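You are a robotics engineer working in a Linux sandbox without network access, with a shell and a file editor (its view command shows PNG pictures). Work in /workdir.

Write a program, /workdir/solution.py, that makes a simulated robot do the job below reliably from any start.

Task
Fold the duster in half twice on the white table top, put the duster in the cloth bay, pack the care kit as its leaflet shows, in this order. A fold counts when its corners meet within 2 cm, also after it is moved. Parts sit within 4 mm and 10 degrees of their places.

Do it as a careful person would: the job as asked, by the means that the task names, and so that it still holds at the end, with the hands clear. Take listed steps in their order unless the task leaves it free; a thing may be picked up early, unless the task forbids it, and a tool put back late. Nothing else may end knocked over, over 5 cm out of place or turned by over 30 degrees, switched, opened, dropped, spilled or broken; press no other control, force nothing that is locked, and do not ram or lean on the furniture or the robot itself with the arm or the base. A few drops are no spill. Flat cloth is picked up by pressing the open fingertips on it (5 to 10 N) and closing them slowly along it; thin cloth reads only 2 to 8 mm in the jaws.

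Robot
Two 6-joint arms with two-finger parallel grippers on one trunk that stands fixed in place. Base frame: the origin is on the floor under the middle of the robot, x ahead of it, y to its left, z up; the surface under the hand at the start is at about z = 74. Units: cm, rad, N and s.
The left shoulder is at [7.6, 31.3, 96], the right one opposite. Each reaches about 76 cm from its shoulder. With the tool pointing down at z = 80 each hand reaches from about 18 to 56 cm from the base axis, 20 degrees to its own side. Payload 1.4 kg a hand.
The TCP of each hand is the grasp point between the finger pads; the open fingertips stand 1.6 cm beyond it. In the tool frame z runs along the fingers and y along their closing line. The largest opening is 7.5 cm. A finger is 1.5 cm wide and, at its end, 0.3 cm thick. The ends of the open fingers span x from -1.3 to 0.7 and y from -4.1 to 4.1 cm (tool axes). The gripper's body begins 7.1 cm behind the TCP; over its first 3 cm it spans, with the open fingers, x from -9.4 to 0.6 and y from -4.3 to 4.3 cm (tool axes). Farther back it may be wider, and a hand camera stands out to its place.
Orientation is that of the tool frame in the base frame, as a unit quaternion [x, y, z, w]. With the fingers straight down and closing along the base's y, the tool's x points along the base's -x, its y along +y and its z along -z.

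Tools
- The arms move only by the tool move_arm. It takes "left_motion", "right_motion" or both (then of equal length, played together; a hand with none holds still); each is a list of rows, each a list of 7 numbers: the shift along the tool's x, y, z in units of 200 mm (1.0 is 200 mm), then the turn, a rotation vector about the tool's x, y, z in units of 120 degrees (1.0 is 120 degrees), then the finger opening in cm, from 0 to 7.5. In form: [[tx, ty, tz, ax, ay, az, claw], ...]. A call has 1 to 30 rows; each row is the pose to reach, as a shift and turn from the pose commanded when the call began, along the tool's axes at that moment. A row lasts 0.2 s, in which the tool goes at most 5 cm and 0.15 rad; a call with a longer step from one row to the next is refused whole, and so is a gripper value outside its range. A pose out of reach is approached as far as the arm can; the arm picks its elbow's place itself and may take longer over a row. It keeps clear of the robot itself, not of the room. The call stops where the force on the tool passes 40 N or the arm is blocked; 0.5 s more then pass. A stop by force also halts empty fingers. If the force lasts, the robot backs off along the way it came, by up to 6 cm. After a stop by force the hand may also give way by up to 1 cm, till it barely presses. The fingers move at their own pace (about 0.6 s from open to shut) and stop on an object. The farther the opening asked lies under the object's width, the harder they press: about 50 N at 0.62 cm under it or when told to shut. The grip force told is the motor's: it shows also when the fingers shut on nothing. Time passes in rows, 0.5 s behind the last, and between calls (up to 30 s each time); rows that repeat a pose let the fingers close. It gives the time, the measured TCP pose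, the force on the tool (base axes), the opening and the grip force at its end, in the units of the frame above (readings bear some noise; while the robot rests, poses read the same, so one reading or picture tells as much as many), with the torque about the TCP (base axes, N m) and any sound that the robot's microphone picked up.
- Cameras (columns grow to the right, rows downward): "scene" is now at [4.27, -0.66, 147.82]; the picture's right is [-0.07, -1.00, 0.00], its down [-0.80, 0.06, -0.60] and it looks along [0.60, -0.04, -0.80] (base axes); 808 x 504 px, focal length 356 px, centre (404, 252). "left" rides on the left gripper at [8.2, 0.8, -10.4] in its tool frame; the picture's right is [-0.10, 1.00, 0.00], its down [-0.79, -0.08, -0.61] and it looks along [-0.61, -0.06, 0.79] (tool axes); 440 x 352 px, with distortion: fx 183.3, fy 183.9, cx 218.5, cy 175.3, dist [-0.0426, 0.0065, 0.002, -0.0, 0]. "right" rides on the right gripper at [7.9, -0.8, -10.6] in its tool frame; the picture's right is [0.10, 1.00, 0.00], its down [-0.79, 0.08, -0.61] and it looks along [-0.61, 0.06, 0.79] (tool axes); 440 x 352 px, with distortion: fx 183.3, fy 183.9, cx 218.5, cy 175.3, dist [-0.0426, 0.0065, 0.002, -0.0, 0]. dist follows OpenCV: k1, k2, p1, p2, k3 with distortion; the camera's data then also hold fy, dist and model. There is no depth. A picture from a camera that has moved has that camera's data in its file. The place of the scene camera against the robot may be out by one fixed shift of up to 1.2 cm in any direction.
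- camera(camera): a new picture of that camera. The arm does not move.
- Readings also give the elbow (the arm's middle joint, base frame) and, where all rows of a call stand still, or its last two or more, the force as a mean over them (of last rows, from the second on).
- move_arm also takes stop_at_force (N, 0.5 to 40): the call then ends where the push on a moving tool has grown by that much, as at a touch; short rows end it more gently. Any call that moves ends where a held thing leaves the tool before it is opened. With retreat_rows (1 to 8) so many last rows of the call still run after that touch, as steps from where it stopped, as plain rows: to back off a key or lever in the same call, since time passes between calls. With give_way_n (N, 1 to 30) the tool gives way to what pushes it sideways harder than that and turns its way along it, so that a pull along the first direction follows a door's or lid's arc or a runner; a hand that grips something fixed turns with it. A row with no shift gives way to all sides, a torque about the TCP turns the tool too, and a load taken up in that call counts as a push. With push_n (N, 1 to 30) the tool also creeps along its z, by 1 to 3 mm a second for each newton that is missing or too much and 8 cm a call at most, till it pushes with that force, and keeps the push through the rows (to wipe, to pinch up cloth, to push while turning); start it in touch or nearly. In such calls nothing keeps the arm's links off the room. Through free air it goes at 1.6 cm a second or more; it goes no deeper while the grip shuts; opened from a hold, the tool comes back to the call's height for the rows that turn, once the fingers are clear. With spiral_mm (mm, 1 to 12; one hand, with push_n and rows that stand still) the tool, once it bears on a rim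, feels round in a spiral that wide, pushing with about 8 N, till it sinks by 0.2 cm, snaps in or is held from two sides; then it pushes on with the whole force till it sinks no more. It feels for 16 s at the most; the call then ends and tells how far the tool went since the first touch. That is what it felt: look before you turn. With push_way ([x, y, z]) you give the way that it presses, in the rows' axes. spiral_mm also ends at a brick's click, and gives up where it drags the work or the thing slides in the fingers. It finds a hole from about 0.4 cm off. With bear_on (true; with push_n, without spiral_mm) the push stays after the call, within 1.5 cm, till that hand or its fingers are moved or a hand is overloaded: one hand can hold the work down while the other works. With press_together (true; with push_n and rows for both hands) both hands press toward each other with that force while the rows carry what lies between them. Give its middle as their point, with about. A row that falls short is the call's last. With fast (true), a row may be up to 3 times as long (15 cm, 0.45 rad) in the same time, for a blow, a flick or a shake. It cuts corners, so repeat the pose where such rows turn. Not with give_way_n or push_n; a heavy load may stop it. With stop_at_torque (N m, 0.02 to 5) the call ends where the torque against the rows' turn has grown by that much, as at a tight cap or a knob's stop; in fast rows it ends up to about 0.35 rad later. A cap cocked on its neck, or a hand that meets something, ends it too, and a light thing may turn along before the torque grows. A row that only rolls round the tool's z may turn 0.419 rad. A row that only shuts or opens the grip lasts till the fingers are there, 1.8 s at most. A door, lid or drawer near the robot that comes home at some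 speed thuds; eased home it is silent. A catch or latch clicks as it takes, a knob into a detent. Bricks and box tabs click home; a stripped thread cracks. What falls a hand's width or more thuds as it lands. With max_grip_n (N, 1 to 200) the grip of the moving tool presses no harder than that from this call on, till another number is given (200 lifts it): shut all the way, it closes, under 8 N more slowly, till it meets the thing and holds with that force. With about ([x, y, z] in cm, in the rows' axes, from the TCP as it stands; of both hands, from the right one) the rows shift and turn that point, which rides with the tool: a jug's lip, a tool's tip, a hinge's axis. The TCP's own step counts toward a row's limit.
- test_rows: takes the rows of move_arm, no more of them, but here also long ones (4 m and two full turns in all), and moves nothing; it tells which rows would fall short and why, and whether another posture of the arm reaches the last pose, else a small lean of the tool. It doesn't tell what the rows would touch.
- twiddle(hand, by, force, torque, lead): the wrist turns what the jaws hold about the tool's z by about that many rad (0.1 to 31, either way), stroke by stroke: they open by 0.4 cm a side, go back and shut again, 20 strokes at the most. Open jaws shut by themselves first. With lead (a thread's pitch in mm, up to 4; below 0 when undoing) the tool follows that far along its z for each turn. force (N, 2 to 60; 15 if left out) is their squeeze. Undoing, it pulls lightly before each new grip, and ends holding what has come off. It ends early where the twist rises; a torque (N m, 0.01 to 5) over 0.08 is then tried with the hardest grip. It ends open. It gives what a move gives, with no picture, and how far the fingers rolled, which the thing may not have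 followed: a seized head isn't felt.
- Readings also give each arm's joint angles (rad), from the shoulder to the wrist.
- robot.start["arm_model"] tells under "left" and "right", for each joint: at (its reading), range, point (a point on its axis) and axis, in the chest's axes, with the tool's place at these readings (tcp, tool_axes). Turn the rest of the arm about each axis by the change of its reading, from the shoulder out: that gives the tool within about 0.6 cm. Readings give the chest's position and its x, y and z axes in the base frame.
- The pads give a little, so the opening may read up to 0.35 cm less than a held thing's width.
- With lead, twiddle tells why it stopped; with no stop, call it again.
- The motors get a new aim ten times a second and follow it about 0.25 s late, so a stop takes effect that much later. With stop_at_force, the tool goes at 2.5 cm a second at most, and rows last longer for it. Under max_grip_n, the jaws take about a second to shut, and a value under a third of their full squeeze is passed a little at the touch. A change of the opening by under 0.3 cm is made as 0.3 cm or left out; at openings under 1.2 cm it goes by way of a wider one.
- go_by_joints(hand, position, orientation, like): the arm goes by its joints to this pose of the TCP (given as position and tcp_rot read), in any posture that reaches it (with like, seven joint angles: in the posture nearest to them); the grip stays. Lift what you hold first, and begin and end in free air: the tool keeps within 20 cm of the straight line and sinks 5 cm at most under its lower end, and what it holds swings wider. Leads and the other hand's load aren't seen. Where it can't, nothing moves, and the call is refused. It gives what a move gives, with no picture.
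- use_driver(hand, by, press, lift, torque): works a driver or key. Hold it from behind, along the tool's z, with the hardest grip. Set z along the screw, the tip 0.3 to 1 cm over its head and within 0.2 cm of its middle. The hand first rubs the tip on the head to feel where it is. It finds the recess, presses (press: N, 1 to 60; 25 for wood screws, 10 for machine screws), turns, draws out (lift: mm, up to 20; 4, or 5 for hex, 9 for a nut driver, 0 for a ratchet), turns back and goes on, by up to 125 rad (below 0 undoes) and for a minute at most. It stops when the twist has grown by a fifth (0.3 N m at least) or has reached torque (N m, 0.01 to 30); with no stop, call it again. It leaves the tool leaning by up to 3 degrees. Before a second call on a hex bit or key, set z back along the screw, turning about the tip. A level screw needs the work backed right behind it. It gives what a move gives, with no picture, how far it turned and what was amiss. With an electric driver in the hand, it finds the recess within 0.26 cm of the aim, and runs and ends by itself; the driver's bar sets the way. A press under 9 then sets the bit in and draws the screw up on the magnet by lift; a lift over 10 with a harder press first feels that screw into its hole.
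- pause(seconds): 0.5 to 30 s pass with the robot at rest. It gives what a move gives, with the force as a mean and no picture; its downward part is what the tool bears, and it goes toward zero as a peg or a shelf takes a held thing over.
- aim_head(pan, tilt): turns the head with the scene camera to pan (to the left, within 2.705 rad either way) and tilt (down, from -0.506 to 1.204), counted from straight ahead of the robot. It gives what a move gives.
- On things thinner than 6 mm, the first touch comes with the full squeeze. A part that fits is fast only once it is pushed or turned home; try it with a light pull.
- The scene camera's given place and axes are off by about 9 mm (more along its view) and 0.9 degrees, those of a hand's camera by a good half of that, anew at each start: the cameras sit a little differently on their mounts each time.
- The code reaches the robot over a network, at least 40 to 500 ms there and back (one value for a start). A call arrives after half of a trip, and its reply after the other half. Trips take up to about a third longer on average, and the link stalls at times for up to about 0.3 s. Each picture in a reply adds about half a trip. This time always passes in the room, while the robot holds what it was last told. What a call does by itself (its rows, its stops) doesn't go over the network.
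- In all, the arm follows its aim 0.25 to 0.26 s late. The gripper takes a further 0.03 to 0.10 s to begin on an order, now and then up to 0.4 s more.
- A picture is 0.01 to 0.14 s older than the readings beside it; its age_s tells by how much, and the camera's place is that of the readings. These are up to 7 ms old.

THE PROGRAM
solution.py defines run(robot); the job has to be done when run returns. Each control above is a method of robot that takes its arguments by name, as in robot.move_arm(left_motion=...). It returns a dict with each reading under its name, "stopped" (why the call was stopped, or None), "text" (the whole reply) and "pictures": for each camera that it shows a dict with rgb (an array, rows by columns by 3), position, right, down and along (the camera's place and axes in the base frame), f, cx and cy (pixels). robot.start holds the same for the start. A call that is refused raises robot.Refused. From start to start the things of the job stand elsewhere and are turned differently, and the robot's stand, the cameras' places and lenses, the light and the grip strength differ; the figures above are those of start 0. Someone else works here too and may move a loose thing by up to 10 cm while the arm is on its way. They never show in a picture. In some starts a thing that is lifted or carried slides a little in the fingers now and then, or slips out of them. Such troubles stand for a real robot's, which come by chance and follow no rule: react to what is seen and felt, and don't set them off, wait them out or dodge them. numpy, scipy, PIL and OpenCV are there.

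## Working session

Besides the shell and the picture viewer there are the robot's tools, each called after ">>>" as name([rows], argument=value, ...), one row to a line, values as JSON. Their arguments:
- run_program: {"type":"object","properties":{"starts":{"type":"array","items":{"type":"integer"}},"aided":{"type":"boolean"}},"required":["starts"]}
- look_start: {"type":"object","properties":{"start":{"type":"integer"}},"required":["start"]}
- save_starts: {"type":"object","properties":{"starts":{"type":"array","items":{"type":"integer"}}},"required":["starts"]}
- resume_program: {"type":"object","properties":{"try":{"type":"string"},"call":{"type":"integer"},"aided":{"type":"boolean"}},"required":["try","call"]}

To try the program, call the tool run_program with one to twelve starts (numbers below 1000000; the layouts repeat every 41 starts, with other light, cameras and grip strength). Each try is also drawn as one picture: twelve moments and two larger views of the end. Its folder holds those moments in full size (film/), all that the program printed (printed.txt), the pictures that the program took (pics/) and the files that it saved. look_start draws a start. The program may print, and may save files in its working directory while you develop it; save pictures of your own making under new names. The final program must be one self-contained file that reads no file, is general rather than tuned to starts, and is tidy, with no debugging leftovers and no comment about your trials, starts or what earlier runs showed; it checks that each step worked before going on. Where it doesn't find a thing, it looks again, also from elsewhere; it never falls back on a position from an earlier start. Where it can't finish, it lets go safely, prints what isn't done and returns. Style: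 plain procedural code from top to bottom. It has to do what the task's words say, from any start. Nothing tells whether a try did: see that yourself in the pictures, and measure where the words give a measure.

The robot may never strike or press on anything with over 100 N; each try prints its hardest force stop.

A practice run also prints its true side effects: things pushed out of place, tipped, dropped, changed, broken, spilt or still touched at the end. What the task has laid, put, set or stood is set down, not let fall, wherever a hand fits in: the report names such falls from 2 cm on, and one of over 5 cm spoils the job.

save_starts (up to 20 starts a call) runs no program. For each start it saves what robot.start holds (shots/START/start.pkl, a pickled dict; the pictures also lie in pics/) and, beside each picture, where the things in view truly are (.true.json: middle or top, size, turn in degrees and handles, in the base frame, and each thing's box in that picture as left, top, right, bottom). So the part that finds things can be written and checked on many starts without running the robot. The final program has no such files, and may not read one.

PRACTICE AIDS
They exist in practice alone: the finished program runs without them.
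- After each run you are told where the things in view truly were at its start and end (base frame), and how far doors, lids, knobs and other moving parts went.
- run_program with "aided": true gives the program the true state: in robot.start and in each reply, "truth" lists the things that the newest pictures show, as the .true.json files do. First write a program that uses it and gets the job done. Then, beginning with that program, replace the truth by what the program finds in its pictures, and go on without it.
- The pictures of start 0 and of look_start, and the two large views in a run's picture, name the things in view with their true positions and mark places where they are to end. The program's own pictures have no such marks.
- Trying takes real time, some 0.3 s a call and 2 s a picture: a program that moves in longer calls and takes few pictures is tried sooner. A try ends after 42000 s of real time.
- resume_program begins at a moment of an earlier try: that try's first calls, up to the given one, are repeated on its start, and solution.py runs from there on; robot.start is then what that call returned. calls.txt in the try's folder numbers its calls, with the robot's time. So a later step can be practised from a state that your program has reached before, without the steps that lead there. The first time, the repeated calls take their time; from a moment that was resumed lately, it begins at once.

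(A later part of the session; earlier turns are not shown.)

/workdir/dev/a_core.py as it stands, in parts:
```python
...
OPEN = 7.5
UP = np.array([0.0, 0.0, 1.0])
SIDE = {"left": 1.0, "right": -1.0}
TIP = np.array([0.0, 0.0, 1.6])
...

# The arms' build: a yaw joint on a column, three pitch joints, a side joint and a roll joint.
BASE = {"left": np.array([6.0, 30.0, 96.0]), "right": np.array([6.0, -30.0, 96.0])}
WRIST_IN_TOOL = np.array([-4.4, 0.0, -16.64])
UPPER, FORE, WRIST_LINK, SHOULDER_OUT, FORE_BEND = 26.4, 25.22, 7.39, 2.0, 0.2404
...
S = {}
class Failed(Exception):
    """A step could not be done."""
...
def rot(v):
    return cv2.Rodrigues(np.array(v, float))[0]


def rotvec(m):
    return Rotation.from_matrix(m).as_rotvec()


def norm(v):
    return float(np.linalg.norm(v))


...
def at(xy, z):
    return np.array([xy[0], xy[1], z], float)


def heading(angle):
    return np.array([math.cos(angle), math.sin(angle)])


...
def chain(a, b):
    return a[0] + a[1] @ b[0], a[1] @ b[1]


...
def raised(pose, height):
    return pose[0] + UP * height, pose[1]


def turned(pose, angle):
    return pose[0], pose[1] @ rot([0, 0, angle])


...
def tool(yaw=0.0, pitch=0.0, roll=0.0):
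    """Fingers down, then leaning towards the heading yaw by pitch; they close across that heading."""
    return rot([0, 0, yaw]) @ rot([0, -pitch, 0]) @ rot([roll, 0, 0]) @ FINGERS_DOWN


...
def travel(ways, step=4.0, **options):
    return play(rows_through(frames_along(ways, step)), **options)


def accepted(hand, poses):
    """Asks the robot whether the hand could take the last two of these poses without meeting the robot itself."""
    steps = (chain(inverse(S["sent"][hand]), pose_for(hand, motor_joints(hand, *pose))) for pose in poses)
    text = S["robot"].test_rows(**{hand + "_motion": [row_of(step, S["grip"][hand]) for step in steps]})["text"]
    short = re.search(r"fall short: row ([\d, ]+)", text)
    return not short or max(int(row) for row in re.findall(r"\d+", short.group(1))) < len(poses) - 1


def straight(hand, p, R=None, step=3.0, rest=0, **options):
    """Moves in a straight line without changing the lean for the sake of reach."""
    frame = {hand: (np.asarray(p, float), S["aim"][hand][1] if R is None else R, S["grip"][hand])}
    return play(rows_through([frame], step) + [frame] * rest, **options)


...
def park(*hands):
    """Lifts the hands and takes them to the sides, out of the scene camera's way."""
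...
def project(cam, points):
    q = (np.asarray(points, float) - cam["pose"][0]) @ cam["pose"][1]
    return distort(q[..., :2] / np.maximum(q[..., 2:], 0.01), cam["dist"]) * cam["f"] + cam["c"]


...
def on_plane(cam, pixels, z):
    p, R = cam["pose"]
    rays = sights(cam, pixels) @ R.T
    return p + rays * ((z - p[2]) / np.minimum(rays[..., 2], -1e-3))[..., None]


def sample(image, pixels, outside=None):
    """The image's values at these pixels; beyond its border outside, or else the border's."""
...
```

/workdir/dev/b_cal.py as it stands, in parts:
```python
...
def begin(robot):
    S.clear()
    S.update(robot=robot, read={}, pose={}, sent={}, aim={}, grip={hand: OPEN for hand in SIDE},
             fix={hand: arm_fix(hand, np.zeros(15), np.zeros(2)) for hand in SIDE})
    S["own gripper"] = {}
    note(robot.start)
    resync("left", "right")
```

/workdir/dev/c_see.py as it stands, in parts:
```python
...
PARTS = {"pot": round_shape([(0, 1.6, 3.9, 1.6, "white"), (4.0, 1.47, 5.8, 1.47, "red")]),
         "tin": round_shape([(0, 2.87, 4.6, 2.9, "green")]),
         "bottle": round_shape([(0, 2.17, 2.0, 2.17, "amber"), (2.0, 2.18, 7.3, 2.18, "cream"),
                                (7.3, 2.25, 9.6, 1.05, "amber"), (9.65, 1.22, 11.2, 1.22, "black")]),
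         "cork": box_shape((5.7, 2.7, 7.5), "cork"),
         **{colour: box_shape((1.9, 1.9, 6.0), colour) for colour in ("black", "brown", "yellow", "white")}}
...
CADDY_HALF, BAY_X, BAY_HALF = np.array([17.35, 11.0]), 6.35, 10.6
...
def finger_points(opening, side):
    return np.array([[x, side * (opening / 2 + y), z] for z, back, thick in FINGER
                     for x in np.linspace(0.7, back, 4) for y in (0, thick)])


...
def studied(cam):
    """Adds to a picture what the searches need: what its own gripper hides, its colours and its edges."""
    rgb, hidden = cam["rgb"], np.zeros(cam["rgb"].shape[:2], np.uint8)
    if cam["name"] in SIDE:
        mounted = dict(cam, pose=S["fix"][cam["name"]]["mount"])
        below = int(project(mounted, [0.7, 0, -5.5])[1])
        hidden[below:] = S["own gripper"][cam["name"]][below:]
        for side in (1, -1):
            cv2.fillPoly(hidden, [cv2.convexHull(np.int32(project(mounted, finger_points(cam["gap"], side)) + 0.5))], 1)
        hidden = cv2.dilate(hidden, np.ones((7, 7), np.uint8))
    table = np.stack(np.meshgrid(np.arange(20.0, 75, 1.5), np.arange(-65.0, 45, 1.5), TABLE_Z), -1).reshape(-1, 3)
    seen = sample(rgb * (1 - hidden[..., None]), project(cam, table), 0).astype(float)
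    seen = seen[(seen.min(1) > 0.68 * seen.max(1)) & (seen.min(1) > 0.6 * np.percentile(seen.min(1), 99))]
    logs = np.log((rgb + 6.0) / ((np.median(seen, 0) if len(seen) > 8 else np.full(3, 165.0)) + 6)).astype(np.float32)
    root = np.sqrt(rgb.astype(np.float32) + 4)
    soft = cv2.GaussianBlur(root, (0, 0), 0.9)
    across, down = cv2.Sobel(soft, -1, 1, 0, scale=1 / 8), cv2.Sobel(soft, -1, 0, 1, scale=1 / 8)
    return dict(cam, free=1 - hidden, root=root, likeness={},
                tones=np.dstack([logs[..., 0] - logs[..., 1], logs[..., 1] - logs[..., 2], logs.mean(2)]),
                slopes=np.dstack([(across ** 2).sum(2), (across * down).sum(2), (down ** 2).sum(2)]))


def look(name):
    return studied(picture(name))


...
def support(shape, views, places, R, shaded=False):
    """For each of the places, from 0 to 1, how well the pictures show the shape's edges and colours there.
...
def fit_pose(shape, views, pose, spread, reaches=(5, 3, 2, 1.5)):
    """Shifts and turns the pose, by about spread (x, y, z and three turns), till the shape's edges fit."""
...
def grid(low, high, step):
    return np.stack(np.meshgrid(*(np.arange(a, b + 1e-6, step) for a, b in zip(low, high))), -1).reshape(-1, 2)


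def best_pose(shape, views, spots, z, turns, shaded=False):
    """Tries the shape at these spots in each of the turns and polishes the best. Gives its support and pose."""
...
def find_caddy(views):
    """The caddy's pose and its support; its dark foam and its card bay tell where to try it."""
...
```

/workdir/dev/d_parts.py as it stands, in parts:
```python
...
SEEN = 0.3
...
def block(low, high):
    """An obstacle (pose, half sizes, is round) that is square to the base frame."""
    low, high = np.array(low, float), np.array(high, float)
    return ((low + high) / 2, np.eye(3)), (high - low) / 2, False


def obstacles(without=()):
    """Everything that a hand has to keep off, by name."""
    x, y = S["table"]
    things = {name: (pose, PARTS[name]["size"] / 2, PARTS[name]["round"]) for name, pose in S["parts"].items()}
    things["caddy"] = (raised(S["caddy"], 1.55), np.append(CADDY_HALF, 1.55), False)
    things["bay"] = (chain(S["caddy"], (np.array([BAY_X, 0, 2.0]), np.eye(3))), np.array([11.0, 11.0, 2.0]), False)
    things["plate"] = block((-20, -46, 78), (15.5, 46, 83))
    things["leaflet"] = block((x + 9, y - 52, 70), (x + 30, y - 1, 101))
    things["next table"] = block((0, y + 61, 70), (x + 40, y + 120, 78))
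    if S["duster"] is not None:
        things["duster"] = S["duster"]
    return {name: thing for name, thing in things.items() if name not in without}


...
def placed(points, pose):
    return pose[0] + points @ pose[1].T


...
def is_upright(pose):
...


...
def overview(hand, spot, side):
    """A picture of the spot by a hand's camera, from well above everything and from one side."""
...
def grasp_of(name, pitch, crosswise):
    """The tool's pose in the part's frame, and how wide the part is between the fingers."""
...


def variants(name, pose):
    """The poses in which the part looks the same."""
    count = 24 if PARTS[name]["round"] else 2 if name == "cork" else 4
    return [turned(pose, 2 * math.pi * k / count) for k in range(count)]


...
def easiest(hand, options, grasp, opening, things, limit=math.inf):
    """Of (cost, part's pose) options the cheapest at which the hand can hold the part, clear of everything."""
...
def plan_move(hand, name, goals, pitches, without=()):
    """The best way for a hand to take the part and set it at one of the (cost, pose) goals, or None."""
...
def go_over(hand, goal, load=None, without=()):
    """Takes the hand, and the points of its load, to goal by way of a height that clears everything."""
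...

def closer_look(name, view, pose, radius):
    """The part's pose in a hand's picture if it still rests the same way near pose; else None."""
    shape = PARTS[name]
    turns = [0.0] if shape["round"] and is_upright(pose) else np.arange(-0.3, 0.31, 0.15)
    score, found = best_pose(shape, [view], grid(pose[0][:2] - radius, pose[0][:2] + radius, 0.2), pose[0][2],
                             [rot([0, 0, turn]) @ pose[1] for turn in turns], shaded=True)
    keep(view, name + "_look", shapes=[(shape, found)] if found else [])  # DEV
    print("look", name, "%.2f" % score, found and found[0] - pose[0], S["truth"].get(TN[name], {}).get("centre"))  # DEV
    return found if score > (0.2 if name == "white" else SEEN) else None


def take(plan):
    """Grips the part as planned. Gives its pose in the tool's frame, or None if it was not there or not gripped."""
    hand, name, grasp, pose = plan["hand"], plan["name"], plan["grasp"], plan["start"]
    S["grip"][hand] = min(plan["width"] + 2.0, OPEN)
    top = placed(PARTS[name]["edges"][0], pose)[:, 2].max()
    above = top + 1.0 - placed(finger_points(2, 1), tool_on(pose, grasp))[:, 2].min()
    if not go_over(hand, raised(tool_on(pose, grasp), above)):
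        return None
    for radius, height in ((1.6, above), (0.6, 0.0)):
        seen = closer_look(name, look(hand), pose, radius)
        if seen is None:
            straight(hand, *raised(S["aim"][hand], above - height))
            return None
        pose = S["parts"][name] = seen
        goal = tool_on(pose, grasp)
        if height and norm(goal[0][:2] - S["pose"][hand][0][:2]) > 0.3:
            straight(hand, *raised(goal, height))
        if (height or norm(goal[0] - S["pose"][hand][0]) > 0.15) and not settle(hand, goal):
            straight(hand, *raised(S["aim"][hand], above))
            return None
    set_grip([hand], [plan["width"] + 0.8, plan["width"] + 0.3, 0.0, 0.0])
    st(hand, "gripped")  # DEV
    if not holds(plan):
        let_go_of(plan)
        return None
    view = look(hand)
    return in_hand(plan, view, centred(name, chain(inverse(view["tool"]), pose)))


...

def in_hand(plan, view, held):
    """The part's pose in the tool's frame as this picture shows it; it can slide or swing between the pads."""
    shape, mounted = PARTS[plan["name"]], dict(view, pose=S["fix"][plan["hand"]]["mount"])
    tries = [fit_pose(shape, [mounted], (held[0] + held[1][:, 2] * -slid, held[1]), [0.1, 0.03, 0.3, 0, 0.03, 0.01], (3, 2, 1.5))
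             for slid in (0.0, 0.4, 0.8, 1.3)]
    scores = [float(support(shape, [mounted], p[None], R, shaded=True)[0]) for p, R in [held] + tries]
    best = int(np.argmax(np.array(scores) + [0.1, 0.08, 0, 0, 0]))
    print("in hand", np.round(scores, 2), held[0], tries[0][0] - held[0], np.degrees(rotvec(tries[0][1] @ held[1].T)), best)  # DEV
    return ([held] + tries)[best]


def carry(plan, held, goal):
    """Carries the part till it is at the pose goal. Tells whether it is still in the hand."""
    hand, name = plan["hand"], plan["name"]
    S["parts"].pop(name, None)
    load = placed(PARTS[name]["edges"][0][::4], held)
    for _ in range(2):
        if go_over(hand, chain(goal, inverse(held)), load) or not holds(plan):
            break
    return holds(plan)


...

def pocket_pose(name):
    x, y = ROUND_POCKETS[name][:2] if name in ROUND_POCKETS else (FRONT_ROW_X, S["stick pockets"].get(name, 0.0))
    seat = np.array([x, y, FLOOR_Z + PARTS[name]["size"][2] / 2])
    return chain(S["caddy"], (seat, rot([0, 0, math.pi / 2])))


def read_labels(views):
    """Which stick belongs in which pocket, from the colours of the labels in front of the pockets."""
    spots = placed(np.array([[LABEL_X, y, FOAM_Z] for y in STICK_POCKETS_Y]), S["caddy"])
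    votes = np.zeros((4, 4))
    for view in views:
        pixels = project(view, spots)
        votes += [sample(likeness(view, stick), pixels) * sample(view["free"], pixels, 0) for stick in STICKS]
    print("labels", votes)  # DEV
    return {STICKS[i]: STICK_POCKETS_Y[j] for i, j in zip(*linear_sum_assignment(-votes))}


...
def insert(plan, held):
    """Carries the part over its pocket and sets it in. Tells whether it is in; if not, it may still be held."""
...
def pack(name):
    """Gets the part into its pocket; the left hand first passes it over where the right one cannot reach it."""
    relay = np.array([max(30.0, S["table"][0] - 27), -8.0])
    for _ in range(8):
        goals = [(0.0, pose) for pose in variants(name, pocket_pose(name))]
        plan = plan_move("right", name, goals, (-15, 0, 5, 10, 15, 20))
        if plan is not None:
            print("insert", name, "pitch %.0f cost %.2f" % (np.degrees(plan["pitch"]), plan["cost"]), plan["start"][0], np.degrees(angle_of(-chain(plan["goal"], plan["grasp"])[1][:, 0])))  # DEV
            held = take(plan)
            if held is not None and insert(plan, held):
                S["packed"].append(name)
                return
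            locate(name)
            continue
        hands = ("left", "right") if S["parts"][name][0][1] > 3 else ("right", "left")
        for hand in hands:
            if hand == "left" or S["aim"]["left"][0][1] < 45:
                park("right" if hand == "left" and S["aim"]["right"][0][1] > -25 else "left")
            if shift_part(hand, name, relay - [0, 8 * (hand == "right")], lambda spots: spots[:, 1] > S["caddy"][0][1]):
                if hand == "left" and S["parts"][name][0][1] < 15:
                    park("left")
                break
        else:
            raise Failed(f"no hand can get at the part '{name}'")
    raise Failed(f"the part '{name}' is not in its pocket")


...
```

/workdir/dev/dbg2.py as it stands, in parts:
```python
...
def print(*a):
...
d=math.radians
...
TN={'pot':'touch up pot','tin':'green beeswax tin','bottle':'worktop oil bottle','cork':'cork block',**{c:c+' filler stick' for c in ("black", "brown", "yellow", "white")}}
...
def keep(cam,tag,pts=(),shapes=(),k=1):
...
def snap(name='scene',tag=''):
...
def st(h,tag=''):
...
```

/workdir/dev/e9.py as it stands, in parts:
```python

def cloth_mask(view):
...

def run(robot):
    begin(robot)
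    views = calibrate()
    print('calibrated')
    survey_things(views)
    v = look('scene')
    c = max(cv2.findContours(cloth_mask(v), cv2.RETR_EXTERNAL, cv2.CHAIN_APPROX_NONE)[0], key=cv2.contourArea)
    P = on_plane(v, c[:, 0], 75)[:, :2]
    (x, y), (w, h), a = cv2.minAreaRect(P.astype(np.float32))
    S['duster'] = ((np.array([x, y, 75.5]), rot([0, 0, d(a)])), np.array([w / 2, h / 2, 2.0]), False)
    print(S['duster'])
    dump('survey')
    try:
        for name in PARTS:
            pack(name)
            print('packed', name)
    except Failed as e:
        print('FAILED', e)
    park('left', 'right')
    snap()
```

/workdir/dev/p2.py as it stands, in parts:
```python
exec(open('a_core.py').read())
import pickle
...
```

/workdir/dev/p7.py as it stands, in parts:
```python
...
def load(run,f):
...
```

View /tmp/m.png

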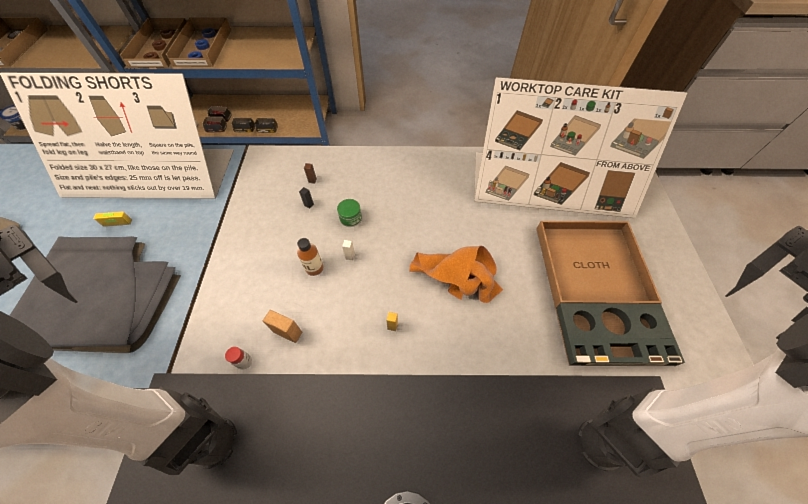

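```bash
cd /workdir/dev; python - <<'E'
s=open('c_see.py').read()
s=s.replace('''    rgb, hidden = cam["rgb"], np.zeros(cam["rgb"].shape[:2], np.uint8)
    if cam["name"] in SIDE:''','''    rgb = cam["rgb"]
    pixels = np.dstack(np.meshgrid(np.arange(1.5, rgb.shape[1], 4), np.arange(1.5, rgb.shape[0], 4)))
    x, y, _ = np.moveaxis(on_plane(cam, pixels, PLATE[2]), -1, 0)
    hidden = cv2.resize(np.uint8((x < PLATE[0]) & (np.abs(y) < PLATE[1]) & (cam["pose"][0][2] > PLATE[2])), rgb.shape[1::-1])
    if cam["name"] in SIDE:''')
s=s.replace('hidden[below:] = S["own gripper"][cam["name"]][below:]','hidden[below:] |= S["own gripper"][cam["name"]][below:]')
s=s.replace('what its own gripper hides','what the robot itself hides')
open('c_see.py','w').write(s)
s=open('a_core.py').read()
s=s.replace('''WRIST_IN_TOOL =''','''PLATE = np.array([16.3, 46.0, 86.0])
WRIST_IN_TOOL =''',1)
s=s.replace("# The arms' build: a yaw joint on a column, three pitch joints, a side joint and a roll joint.","# The arms' build: a yaw joint on a column, three pitch joints, a side joint and a roll joint.\n# The columns stand on a plate, given by its front left top corner.")
open('a_core.py','w').write(s)
E
cat > e10.py <<'E'

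def run(robot):
    begin(robot)
    travel({'right': [(np.array([30., -32, 90]), tool())]})
    for y in (-25.35, -30.35, -35.35):
        for yaw, pitch in ((0, 0), (0, -8), (0,-15), (90, 0), (-90, 0), (90,15), (-90, 15), (-90,-15)):
            out = []
            for z in (80, 81, 82, 83):
                lo, hi = 15., 27.
                for _ in range(5):
                    x = (lo + hi) / 2
                    P = (np.array([x, y, z]), tool(d(yaw), d(pitch)))
                    S['grip']['right'] = 2.6
                    if accepted('right', [(P[0] + [10, 0, 8], P[1]), raised(P, 2), P]): hi = x
                    else: lo = x
                out.append(round(hi, 1))
            print(y, yaw, pitch, out)
    snap()
E
cat a_core.py b_cal.py c_see.py d_parts.py dbg2.py e10.py | sed 's/^    snap()$//' > ../solution.py
```

```text
(no output)
```

>>> run_program(starts=[7], aided=true)

```text
start 7: the program ran to its end; ended at 48 s after 481 calls; force stops 0; side effects: none; picture: runs/021_start7/film.png
truly, at the start (base frame, cm): duster middle [38.2, -7.2, 76.0], its own corners [[35.4, -12.6, 74.1], [43.7, -16.1, 74.1], [33.9, -11.5, 77.5], [33.6, 4.1, 74.1]], 21% lying open; white table top top [46.0, -7.0, 74.0], turned -90.0 degrees; cloth bay top [39.5, -39.5, 74.4], turned -90.0 degrees; worktop oil bottle middle [22.2, 23.3, 79.6], turned 63.0 degrees; green beeswax tin middle [23.9, 35.4, 76.3], turned 66.0 degrees; touch up pot middle [40.4, 30.3, 76.9], turned -177.0 degrees; cork block middle [49.1, 24.3, 77.7], turned 154.0 degrees; brown filler stick middle [41.5, 24.4, 77.0], turned 149.0 degrees; white filler stick middle [53.2, 8.3, 77.0], turned -5.0 degrees; black filler stick middle [36.1, 15.5, 77.0], turned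 90.0 degrees; yellow filler stick middle [22.9, 12.4, 77.0], turned -117.0 degrees; care kit caddy middle [33.1, -39.5, 75.7], turned -90.0 degrees; care kit leaflet middle [66.0, -35.8, 87.3], turned -98.0 degrees
truly, at the end (base frame, cm): duster middle [38.2, -7.2, 76.0], its own corners [[35.4, -12.6, 74.1], [43.7, -16.1, 74.1], [33.9, -11.5, 77.5], [33.6, 4.1, 74.1]], 21% lying open; white table top top [46.0, -7.0, 74.0], turned -90.0 degrees; cloth bay top [39.5, -39.5, 74.4], turned -90.0 degrees; worktop oil bottle middle [22.2, 23.3, 79.6], turned 63.0 degrees; green beeswax tin middle [23.9, 35.4, 76.3], turned 66.0 degrees; touch up pot middle [40.4, 30.3, 76.9], turned -177.0 degrees; cork block middle [49.1, 24.3, 77.7], turned 154.0 degrees; brown filler stick middle [41.5, 24.4, 77.0], turned 149.0 degrees; white filler stick middle [53.2, 8.3, 77.0], turned -5.0 degrees; black filler stick middle [36.1, 15.5, 77.0], turned 90.0 degrees; yellow filler stick middle [22.9, 12.4, 77.0], turned -117.0 degrees; care kit caddy middle [33.1, -39.5, 75.7], turned -90.0 degrees; care kit leaflet middle [66.0, -35.8, 87.3], turned -98.0 degrees
```

```bash
cd /workdir; cat runs/021_start7/log.txt; python - <<'E'
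import json,glob
for s in range(31):
    t=json.load(open(glob.glob(f'/workdir/shots/{s}/pics/*scene.true.json')[0] if glob.glob(f'/workdir/shots/{s}/pics/*scene.true.json') else glob.glob(f'/workdir/shots/{s}/*scene*.true.json')[0]))
    t=t if isinstance(t,list) else t.get('things',t)
    print(s,[x['top'][:2] for x in t if x['name']=='white table top'],end='; ')
E
```

```text
   1.8 -25.35 0 0 [21.8, 21.8, 22.1, 22.1]
   1.8 -25.35 0 -8 [20.2, 20.2, 20.2, 20.2]
   1.8 -25.35 0 -15 [18.4, 18.8, 18.8, 18.8]
   1.8 -25.35 90 0 [22.9, 22.5, 22.1, 21.8]
   1.8 -25.35 -90 0 [22.9, 22.5, 22.1, 21.8]
   1.8 -25.35 90 15 [22.9, 22.5, 22.1, 21.8]
   1.8 -25.35 -90 15 [22.9, 22.5, 22.1, 21.8]
   1.8 -25.35 -90 -15 [22.9, 22.9, 22.9, 22.5]
   1.8 -30.35 0 0 [22.9, 22.9, 23.2, 23.2]
   1.8 -30.35 0 -8 [21.0, 21.0, 21.4, 21.4]
   1.8 -30.35 0 -15 [19.5, 19.5, 19.9, 19.9]
   1.8 -30.35 90 0 [22.9, 22.5, 22.1, 21.8]
   1.8 -30.35 -90 0 [22.9, 22.5, 22.1, 21.8]
   1.8 -30.35 90 15 [22.9, 22.5, 22.1, 21.8]
   1.8 -30.35 -90 15 [22.9, 22.5, 22.1, 21.8]
   1.8 -30.35 -90 -15 [22.9, 22.9, 22.9, 22.1]
   1.8 -35.35 0 0 [18.0, 18.8, 18.8, 19.1]
   1.8 -35.35 0 -8 [17.6, 17.6, 17.6, 17.6]
   1.8 -35.35 0 -15 [17.6, 17.6, 17.6, 17.6]
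   1.8 -35.35 90 0 [22.9, 22.5, 22.1, 21.8]
   1.8 -35.35 -90 0 [22.9, 22.5, 22.1, 21.8]
   1.8 -35.35 90 15 [22.9, 22.5, 22.1, 21.8]
   1.8 -35.35 -90 15 [22.9, 22.5, 22.1, 21.8]
   1.8 -35.35 -90 -15 [22.9, 22.9, 22.9, 22.1]
0 [[56.0, -2.0]]; 1 [[56.0, -7.0]]; 2 [[61.0, -7.0]]; 3 [[51.0, -12.0]]; 4 [[51.0, -17.0]]; 5 [[56.0, -12.0]]; 6 [[51.0, -2.0]]; 7 [[46.0, -7.0]]; 8 [[61.0, -12.0]]; 9 [[51.0, -17.0]]; 10 [[46.0, -7.0]]; 11 [[56.0, -12.0]]; 12 [[51.0, -17.0]]; 13 [[56.0, -7.0]]; 14 [[51.0, -2.0]]; 15 [[56.0, -7.0]]; 16 [[51.0, -2.0]]; 17 [[61.0, 3.0]]; 18 [[66.0, -2.0]]; 19 [[51.0, -12.0]]; 20 [[61.0, 3.0]]; 21 [[56.0, -17.0]]; 22 [[56.0, -7.0]]; 23 [[61.0, 3.0]]; 24 [[51.0, -12.0]]; 25 [[46.0, -12.0]]; 26 [[56.0, 3.0]]; 27 []; 28 [[51.0, -2.0]]; 29 []; 30 [[56.0, -17.0]]; 
```

```bash
cd /workdir/dev; grep -h -E "search.* [1357] |PLAY" ../runs/019_start22/log.txt | head -3 | cut -c1-150; python - <<'E'
s=open('d_parts.py').read()
s=s.replace('things["plate"] = block((-20, -46, 78), (15.5, 46, 83))','things["plate"] = block((-20, -PLATE[1], 78), PLATE - [0.5, 0, 0.5])')
old=s[s.index('def closer_look('):s.index('def take(plan):')]
new='''def closer_look(name, view, pose, radius):
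    """The part's pose in a hand's picture if it still rests the same way near pose, or is hidden there; else None."""
    shape = PARTS[name]
    if sample(view["free"], project(view, placed(shape["skin"][0], pose)), 0).mean() < 0.45:
        return pose
    turns = [0.0] if shape["round"] and is_upright(pose) else np.arange(-0.3, 0.31, 0.15)
    score, found = best_pose(shape, [view], grid(pose[0][:2] - radius, pose[0][:2] + radius, 0.2), pose[0][2],
                             [rot([0, 0, turn]) @ pose[1] for turn in turns], shaded=True)
    keep(view, name + "_look", shapes=[(shape, found)] if found else [])  # DEV
    print("look", name, "%.2f" % score, found and found[0] - pose[0], S["truth"].get(TN[name], {}).get("centre"))  # DEV
    return found if score > SEEN else None


'''
s=s.replace(old,new)
old=s[s.index('def in_hand('):s.index('def carry(')]
new='''def in_hand(plan, view, held):
    """The part's pose in the tool's frame as this picture shows it; it can slide or swing between the pads."""
    shape, views = PARTS[plan["name"]], [dict(view, pose=S["fix"][plan["hand"]]["mount"])]
    slides = np.insert(grid((-0.75, -0.45), (0.75, 1.8), 0.15), 1, 0.0, axis=1)
    best = (float(support(shape, views, held[0][None], held[1], shaded=True)[0]) + 0.05, held)
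    for swing in (0.0, -0.06, 0.06, -0.13, 0.13, -0.22, 0.22):
        p, R = chain((TIP / 2, rot([0, swing, 0])), (held[0] - TIP / 2, held[1]))
        scores = support(shape, views, p + slides, R, shaded=True) - 0.1 * np.linalg.norm(slides, axis=1)
        p, R = fit_pose(shape, views, (p + slides[scores.argmax()], R), [0.06, 0.02, 0.1, 0, 0.02, 0.005], (2, 1.5))
        score = support(shape, views, p[None], R, shaded=True)[0] - 0.12 * norm(p - held[0]) - 0.6 * abs(swing)
        best = max(best, (float(score), (p, R)), key=lambda pair: pair[0])
    print("in hand", "%.2f" % best[0], held[0], best[1][0] - held[0], np.degrees(rotvec(best[1][1] @ held[1].T)))  # DEV
    return best[1]


'''
s=s.replace(old,new)
s=s.replace('''    return [turned(pose, 2 * math.pi * k / count) for k in range(count)]''','''    ends = [pose] if PARTS[name]["round"] or is_upright(pose) else [pose, (pose[0], pose[1] @ rot([math.pi, 0, 0]))]
    return [turned(end, 2 * math.pi * k / count) for end in ends for k in range(count)]''')
s=s.replace('''def read_labels(views):''','''def pocket_goals(name):
    return [(0.0, pose) for pose in variants(name, pocket_pose(name))]


def pockets_in_reach(shift):
    """Whether, with the caddy shifted so, the right hand could set each part in next to the earlier ones."""
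    actual = {key: S[key] for key in ("caddy", "parts")}
    S.update(caddy=(S["caddy"][0] + at(shift, 0), S["caddy"][1]), parts={})
    for name in PARTS:
        grasps = (grasp_of(name, pitch, crosswise) for pitch in np.radians(POCKET_PITCHES)
                  for crosswise in ((0, 1) if name == "cork" else (0,)))
        if not any(easiest("right", pocket_goals(name), grasp, width + 0.8, obstacles()) for grasp, width in grasps):
            print("pocket out of reach", name, shift)  # DEV
            break
        S["parts"][name] = pocket_pose(name)
    all_in = len(S["parts"]) == len(PARTS)
    S.update(actual)
    return all_in


def locate_caddy():
    """Finds the caddy anew; the packed parts have gone along with it."""
    park("right")
    views = [look("scene")]
    score, pose = find_caddy(views)
    if score < SEEN or norm(pose[0] - S["caddy"][0]) > 0.5:
        spot = (S["caddy"] if score < SEEN else pose)[0]
        views += [overview("right", spot, side) for side in (-0.3, 0.3)]
        score, pose = find_caddy(views)
        if score < SEEN:
            raise Failed("the caddy is not to be found")
        S["caddy"] = pose
        S["parts"].update({name: pocket_pose(name) for name in S["packed"]})
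    print("caddy", score, pose[0], np.degrees(rotvec(pose[1])[2]), S["truth"].get("care kit caddy"))  # DEV


def push_caddy(wall, towards, yaw, pitch, distance):
    """Pushes on a point of the caddy's wall with both open fingertips; wall, towards and yaw are in its frame."""
    R, way = S["caddy"][1] @ tool(yaw, pitch), S["caddy"][1] @ at(heading(towards), 0)
    fingers = finger_points(OPEN, 1)[:16] @ R.T
    touch = placed(at(wall, 1.4), S["caddy"]) - way * (fingers @ way).max() - UP * fingers[:, 2].min()
    S["grip"]["right"] = OPEN
    if go_over("right", (touch - 1.2 * way + UP * 4, R)):
        straight("right", touch - 1.2 * way, step=1.5)
        straight("right", touch + way * (distance + 0.3), step=0.6, rest=1)
        st("right", "pushed")  # DEV
        straight("right", S["aim"]["right"][0] - 1.3 * way, step=1.0)
    locate_caddy()


def slide_caddy_sideways(y):
    for _ in range(3):
        by = y - S["caddy"][0][1]
        if abs(by) > 1.2:
            side = math.copysign(1, by)
            push_caddy((0, -side * CADDY_HALF[1]), side * math.pi / 2, -math.pi / 2, 0.0 if by > 0 else 0.6, abs(by))


def bring_pockets_in_reach():
    """Where the front pockets lie too close to the robot, pushes the empty caddy a little way off."""
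    shifts = [(0, 0), (1.5, 0), (3, 0)] + [(3, -aside) for aside in (2.5, 5, 7.5, 10, 12.5)]
    ahead, aside = next((shift for shift in shifts if pockets_in_reach(np.array(shift) - [0.7, 0])), shifts[-1])
    print("shift caddy", ahead, aside)  # DEV
    slide_caddy_sideways(S["caddy"][0][1] + aside)
    if ahead:
        push_caddy((BAY_X + BAY_HALF, 0), 0.0, 0.0, 0.6, ahead)


def read_labels(views):''')
s=s.replace('''def pocket_pose(name):''','''POCKET_PITCHES = (0, 5, 10, 15, 20, -8, -15)


def pocket_pose(name):''')
s=s.replace('''        goals = [(0.0, pose) for pose in variants(name, pocket_pose(name))]
        plan = plan_move("right", name, goals, (-15, 0, 5, 10, 15, 20))''','''        plan = plan_move("right", name, pocket_goals(name), POCKET_PITCHES)''')
open('d_parts.py','w').write(s)
s=open('e9.py').read()
s=s.replace("""    try:
        for name""","""    try:
        y0 = S['caddy'][0][1]
        bring_pockets_in_reach()
        for name""").replace("""    except Failed""","""        slide_caddy_sideways(y0)
    except Failed""")
open('e9.py','w').write(s)
E
cat a_core.py b_cal.py c_see.py d_parts.py dbg2.py e9.py > ../solution.py
```

```text
 232.0 search cork 1 0.76 0.76 [29.75 -8.02 77.75]
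 376.7 search black 1 0.60 0.60 [29.83 -8.34 77.  ]
 392.6 search black 1 0.60 0.60 [29.82 -8.33 77.  ]
```

>>> run_program(starts=[7,25,3,6], aided=true)

```text
start 7: the program ran to its end; ended at 347 s after 462 calls; force stops 0; side effects: none; picture: runs/022_start7/film.png
truly, at the start (base frame, cm): duster middle [38.2, -7.2, 76.0], its own corners [[35.4, -12.6, 74.1], [43.7, -16.1, 74.1], [33.9, -11.5, 77.5], [33.6, 4.1, 74.1]], 21% lying open; white table top top [46.0, -7.0, 74.0], turned -90.0 degrees; cloth bay top [39.5, -39.5, 74.4], turned -90.0 degrees; worktop oil bottle middle [22.2, 23.3, 79.6], turned 63.0 degrees; green beeswax tin middle [23.9, 35.4, 76.3], turned 66.0 degrees; touch up pot middle [40.4, 30.3, 76.9], turned -177.0 degrees; cork block middle [49.1, 24.3, 77.7], turned 154.0 degrees; brown filler stick middle [41.5, 24.4, 77.0], turned 149.0 degrees; white filler stick middle [53.2, 8.3, 77.0], turned -5.0 degrees; black filler stick middle [36.1, 15.5, 77.0], turned 90.0 degrees; yellow filler stick middle [22.9, 12.4, 77.0], turned -117.0 degrees; care kit caddy middle [33.1, -39.5, 75.7], turned -90.0 degrees; care kit leaflet middle [66.0, -35.8, 87.3], turned -98.0 degrees
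truly, at the end (base frame, cm): duster middle [38.9, 3.5, 75.5], its own corners [[38.3, -3.5, 74.3], [48.6, -4.1, 74.1], [36.1, 2.1, 77.8], [30.5, 9.9, 74.1]], 24% lying open; white table top top [46.0, -7.0, 74.0], turned -90.0 degrees; cloth bay top [40.8, -51.8, 74.4], turned -94.0 degrees; worktop oil bottle middle [22.2, 23.3, 79.6], turned 63.0 degrees; green beeswax tin middle [28.2, 3.1, 76.3], turned 1.0 degrees; touch up pot middle [25.5, -57.4, 77.3], turned -3.0 degrees; cork block middle [49.1, 24.3, 77.7], turned 154.0 degrees; brown filler stick middle [41.5, 24.4, 77.0], turned 149.0 degrees; white filler stick middle [53.2, 8.3, 77.0], turned -5.0 degrees; black filler stick middle [36.1, 15.5, 77.0], turned 90.0 degrees; yellow filler stick middle [22.9, 12.4, 77.0], turned -117.0 degrees; care kit caddy middle [34.5, -51.3, 75.7], turned -94.0 degrees; folded shorts middle [31.0, 73.8, 76.4], turned -89.0 degrees; folded shorts middle [30.4, 72.9, 74.8], turned -91.0 degrees

start 25: the program ran to its end; ended at 662 s after 523 calls; force stops 0; side effects: none; picture: runs/022_start25/film.png
truly, at the start (base frame, cm): duster middle [35.2, -14.2, 76.1], its own corners [[30.4, -15.0, 74.1], [36.5, -25.5, 74.1], [29.6, -18.3, 77.8], [36.3, -0.8, 74.1]], 21% lying open; white table top top [46.0, -12.0, 74.0], turned -90.0 degrees; cloth bay top [39.5, -44.5, 74.4], turned -90.0 degrees; worktop oil bottle middle [52.8, 19.7, 79.6], turned -173.0 degrees; green beeswax tin middle [26.4, 39.3, 76.3], turned -120.0 degrees; touch up pot middle [45.2, 0.2, 76.9], turned -157.0 degrees; cork block middle [45.6, 37.6, 77.7], turned 16.0 degrees; brown filler stick middle [45.3, 8.6, 77.0], turned -23.0 degrees; white filler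 stick middle [27.2, 16.6, 77.0], turned 10.0 degrees; black filler stick middle [37.8, 13.7, 77.0], turned 49.0 degrees; yellow filler stick middle [30.9, 7.6, 77.0], turned -148.0 degrees; care kit caddy middle [33.1, -44.5, 75.7], turned -90.0 degrees; folded shorts middle [31.0, 68.8, 76.4], turned -89.0 degrees; folded shorts middle [30.4, 67.9, 74.8], turned -91.0 degrees; care kit leaflet middle [63.9, -34.5, 87.3], turned -96.0 degrees; level middle [51.5, 75.0, 75.8], turned -84.0 degrees
truly, at the end (base frame, cm): duster middle [35.2, -14.2, 76.1], its own corners [[30.4, -15.0, 74.1], [36.5, -25.5, 74.1], [29.6, -18.3, 77.7], [36.3, -0.8, 74.1]], 21% lying open; white table top top [46.0, -12.0, 74.0], turned -90.0 degrees; cloth bay top [41.0, -51.3, 74.4], turned -92.0 degrees; worktop oil bottle middle [26.1, -44.0, 80.0], turned 50.0 degrees; green beeswax tin middle [25.9, -50.8, 76.7], turned 59.0 degrees; touch up pot middle [25.7, -57.6, 77.3], turned 120.0 degrees; cork block middle [19.7, -50.6, 78.1], turned 89.0 degrees; brown filler stick middle [19.6, -56.1, 77.4], turned 179.0 degrees; white filler stick middle [22.4, -45.1, 77.9], turned 0.0 degrees; black filler stick middle [19.5, -59.7, 77.4], turned -92.0 degrees; yellow filler stick middle [20.0, -45.2, 77.4], turned 88.0 degrees; care kit caddy middle [34.6, -51.1, 75.7], turned -92.0 degrees; folded shorts middle [31.0, 68.8, 76.4], turned -89.0 degrees; folded shorts middle [30.4, 67.9, 74.8], turned -91.0 degrees

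start 3: the program ran to its end; ended at 436 s after 360 calls; force stops 0; side effects: none; picture: runs/022_start3/film.png
truly, at the start (base frame, cm): duster middle [41.4, -12.6, 76.3], its own corners [[35.3, -12.5, 74.1], [38.0, -22.5, 74.1], [36.0, -12.8, 78.3], [43.4, -1.0, 74.1]], 23% lying open; white table top top [51.0, -12.0, 74.0], turned -90.0 degrees; cloth bay top [44.5, -44.5, 74.4], turned -90.0 degrees; worktop oil bottle middle [43.5, 22.1, 79.6], turned 58.0 degrees; green beeswax tin middle [58.4, 14.6, 76.3], turned -46.0 degrees; touch up pot middle [21.3, 33.6, 76.9], turned 46.0 degrees; cork block middle [27.5, 25.6, 77.7], turned -114.0 degrees; brown filler stick middle [71.5, 26.5, 77.0], turned 82.0 degrees; white filler stick middle [46.7, 13.8, 77.0], turned -99.0 degrees; black filler stick middle [62.8, 26.2, 77.0], turned 148.0 degrees; yellow filler stick middle [29.0, 3.0, 77.0], turned -102.0 degrees; folded shorts middle [36.0, 68.8, 76.4], turned -89.0 degrees; folded shorts middle [35.4, 67.9, 74.8], turned -91.0 degrees; care kit caddy middle [38.1, -44.5, 75.7], turned -90.0 degrees
truly, at the end (base frame, cm): duster middle [41.4, -12.6, 76.3], its own corners [[35.3, -12.5, 74.1], [38.0, -22.5, 74.1], [36.0, -12.8, 78.1], [43.4, -1.0, 74.1]], 23% lying open; white table top top [51.0, -12.0, 74.0], turned -90.0 degrees; cloth bay top [44.8, -44.5, 74.4], turned -90.0 degrees; worktop oil bottle middle [29.8, -37.7, 80.0], turned -63.0 degrees; green beeswax tin middle [29.9, -44.6, 76.7], turned -75.0 degrees; touch up pot middle [29.8, -51.3, 77.3], turned -104.0 degrees; cork block middle [23.5, -44.5, 78.1], turned 90.0 degrees; brown filler stick middle [23.5, -49.8, 77.4], turned -90.0 degrees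; white filler stick middle [43.2, 9.0, 74.9], turned -163.0 degrees; black filler stick middle [23.5, -53.5, 77.4], turned 0.0 degrees; yellow filler stick middle [23.6, -38.9, 77.4], turned 90.0 degrees; care kit caddy middle [38.4, -44.5, 75.7], turned -90.0 degrees; folded shorts middle [36.0, 68.8, 76.4], turned -89.0 degrees; folded shorts middle [35.4, 67.9, 74.8], turned -91.0 degrees

start 6: the program ran to its end; ended at 375 s after 319 calls; force stops 0; side effects: none; picture: runs/022_start6/film.png
truly, at the start (base frame, cm): duster middle [36.2, -2.5, 76.1], its own corners [[32.0, -5.7, 74.1], [41.3, -10.2, 74.1], [33.0, -6.4, 75.9], [27.2, 6.9, 74.1]], 21% lying open; white table top top [51.0, -2.0, 74.0], turned -90.0 degrees; cloth bay top [44.5, -34.5, 74.4], turned -90.0 degrees; worktop oil bottle middle [48.4, 45.8, 79.6], turned 71.0 degrees; green beeswax tin middle [41.7, 27.5, 76.3], turned -25.0 degrees; touch up pot middle [54.2, 21.0, 76.9], turned -137.0 degrees; cork block middle [34.0, 44.9, 77.7], turned 142.0 degrees; brown filler stick middle [37.4, 35.9, 77.0], turned 140.0 degrees; white filler stick middle [55.0, 37.2, 77.0], turned -130.0 degrees; black filler stick middle [25.4, 14.3, 77.0], turned 154.0 degrees; yellow filler stick middle [33.2, 14.3, 77.0], turned 72.0 degrees; care kit caddy middle [38.1, -34.5, 75.7], turned -90.0 degrees
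truly, at the end (base frame, cm): duster middle [36.1, -2.5, 76.0], its own corners [[32.0, -5.7, 74.1], [41.3, -10.2, 74.1], [32.8, -6.9, 75.8], [27.2, 6.9, 74.1]], 21% lying open; white table top top [51.0, -2.0, 74.0], turned -90.0 degrees; cloth bay top [44.5, -34.5, 74.4], turned -90.0 degrees; worktop oil bottle middle [29.5, -27.6, 80.0], turned -75.0 degrees; green beeswax tin middle [29.6, -34.5, 76.7], turned -132.0 degrees; touch up pot middle [29.6, -41.4, 77.3], turned 118.0 degrees; cork block middle [30.6, 41.3, 75.3], turned 139.0 degrees; brown filler stick middle [37.4, 35.9, 77.0], turned 140.0 degrees; white filler stick middle [55.0, 37.2, 77.0], turned -130.0 degrees; black filler stick middle [25.4, 14.3, 77.0], turned 154.0 degrees; yellow filler stick middle [33.2, 14.3, 77.0], turned 72.0 degrees; care kit caddy middle [38.1, -34.5, 75.7], turned -90.0 degrees; folded shorts middle [36.0, 78.8, 76.4], turned -89.0 degrees; folded shorts middle [35.4, 77.9, 74.8], turned -91.0 degrees
```

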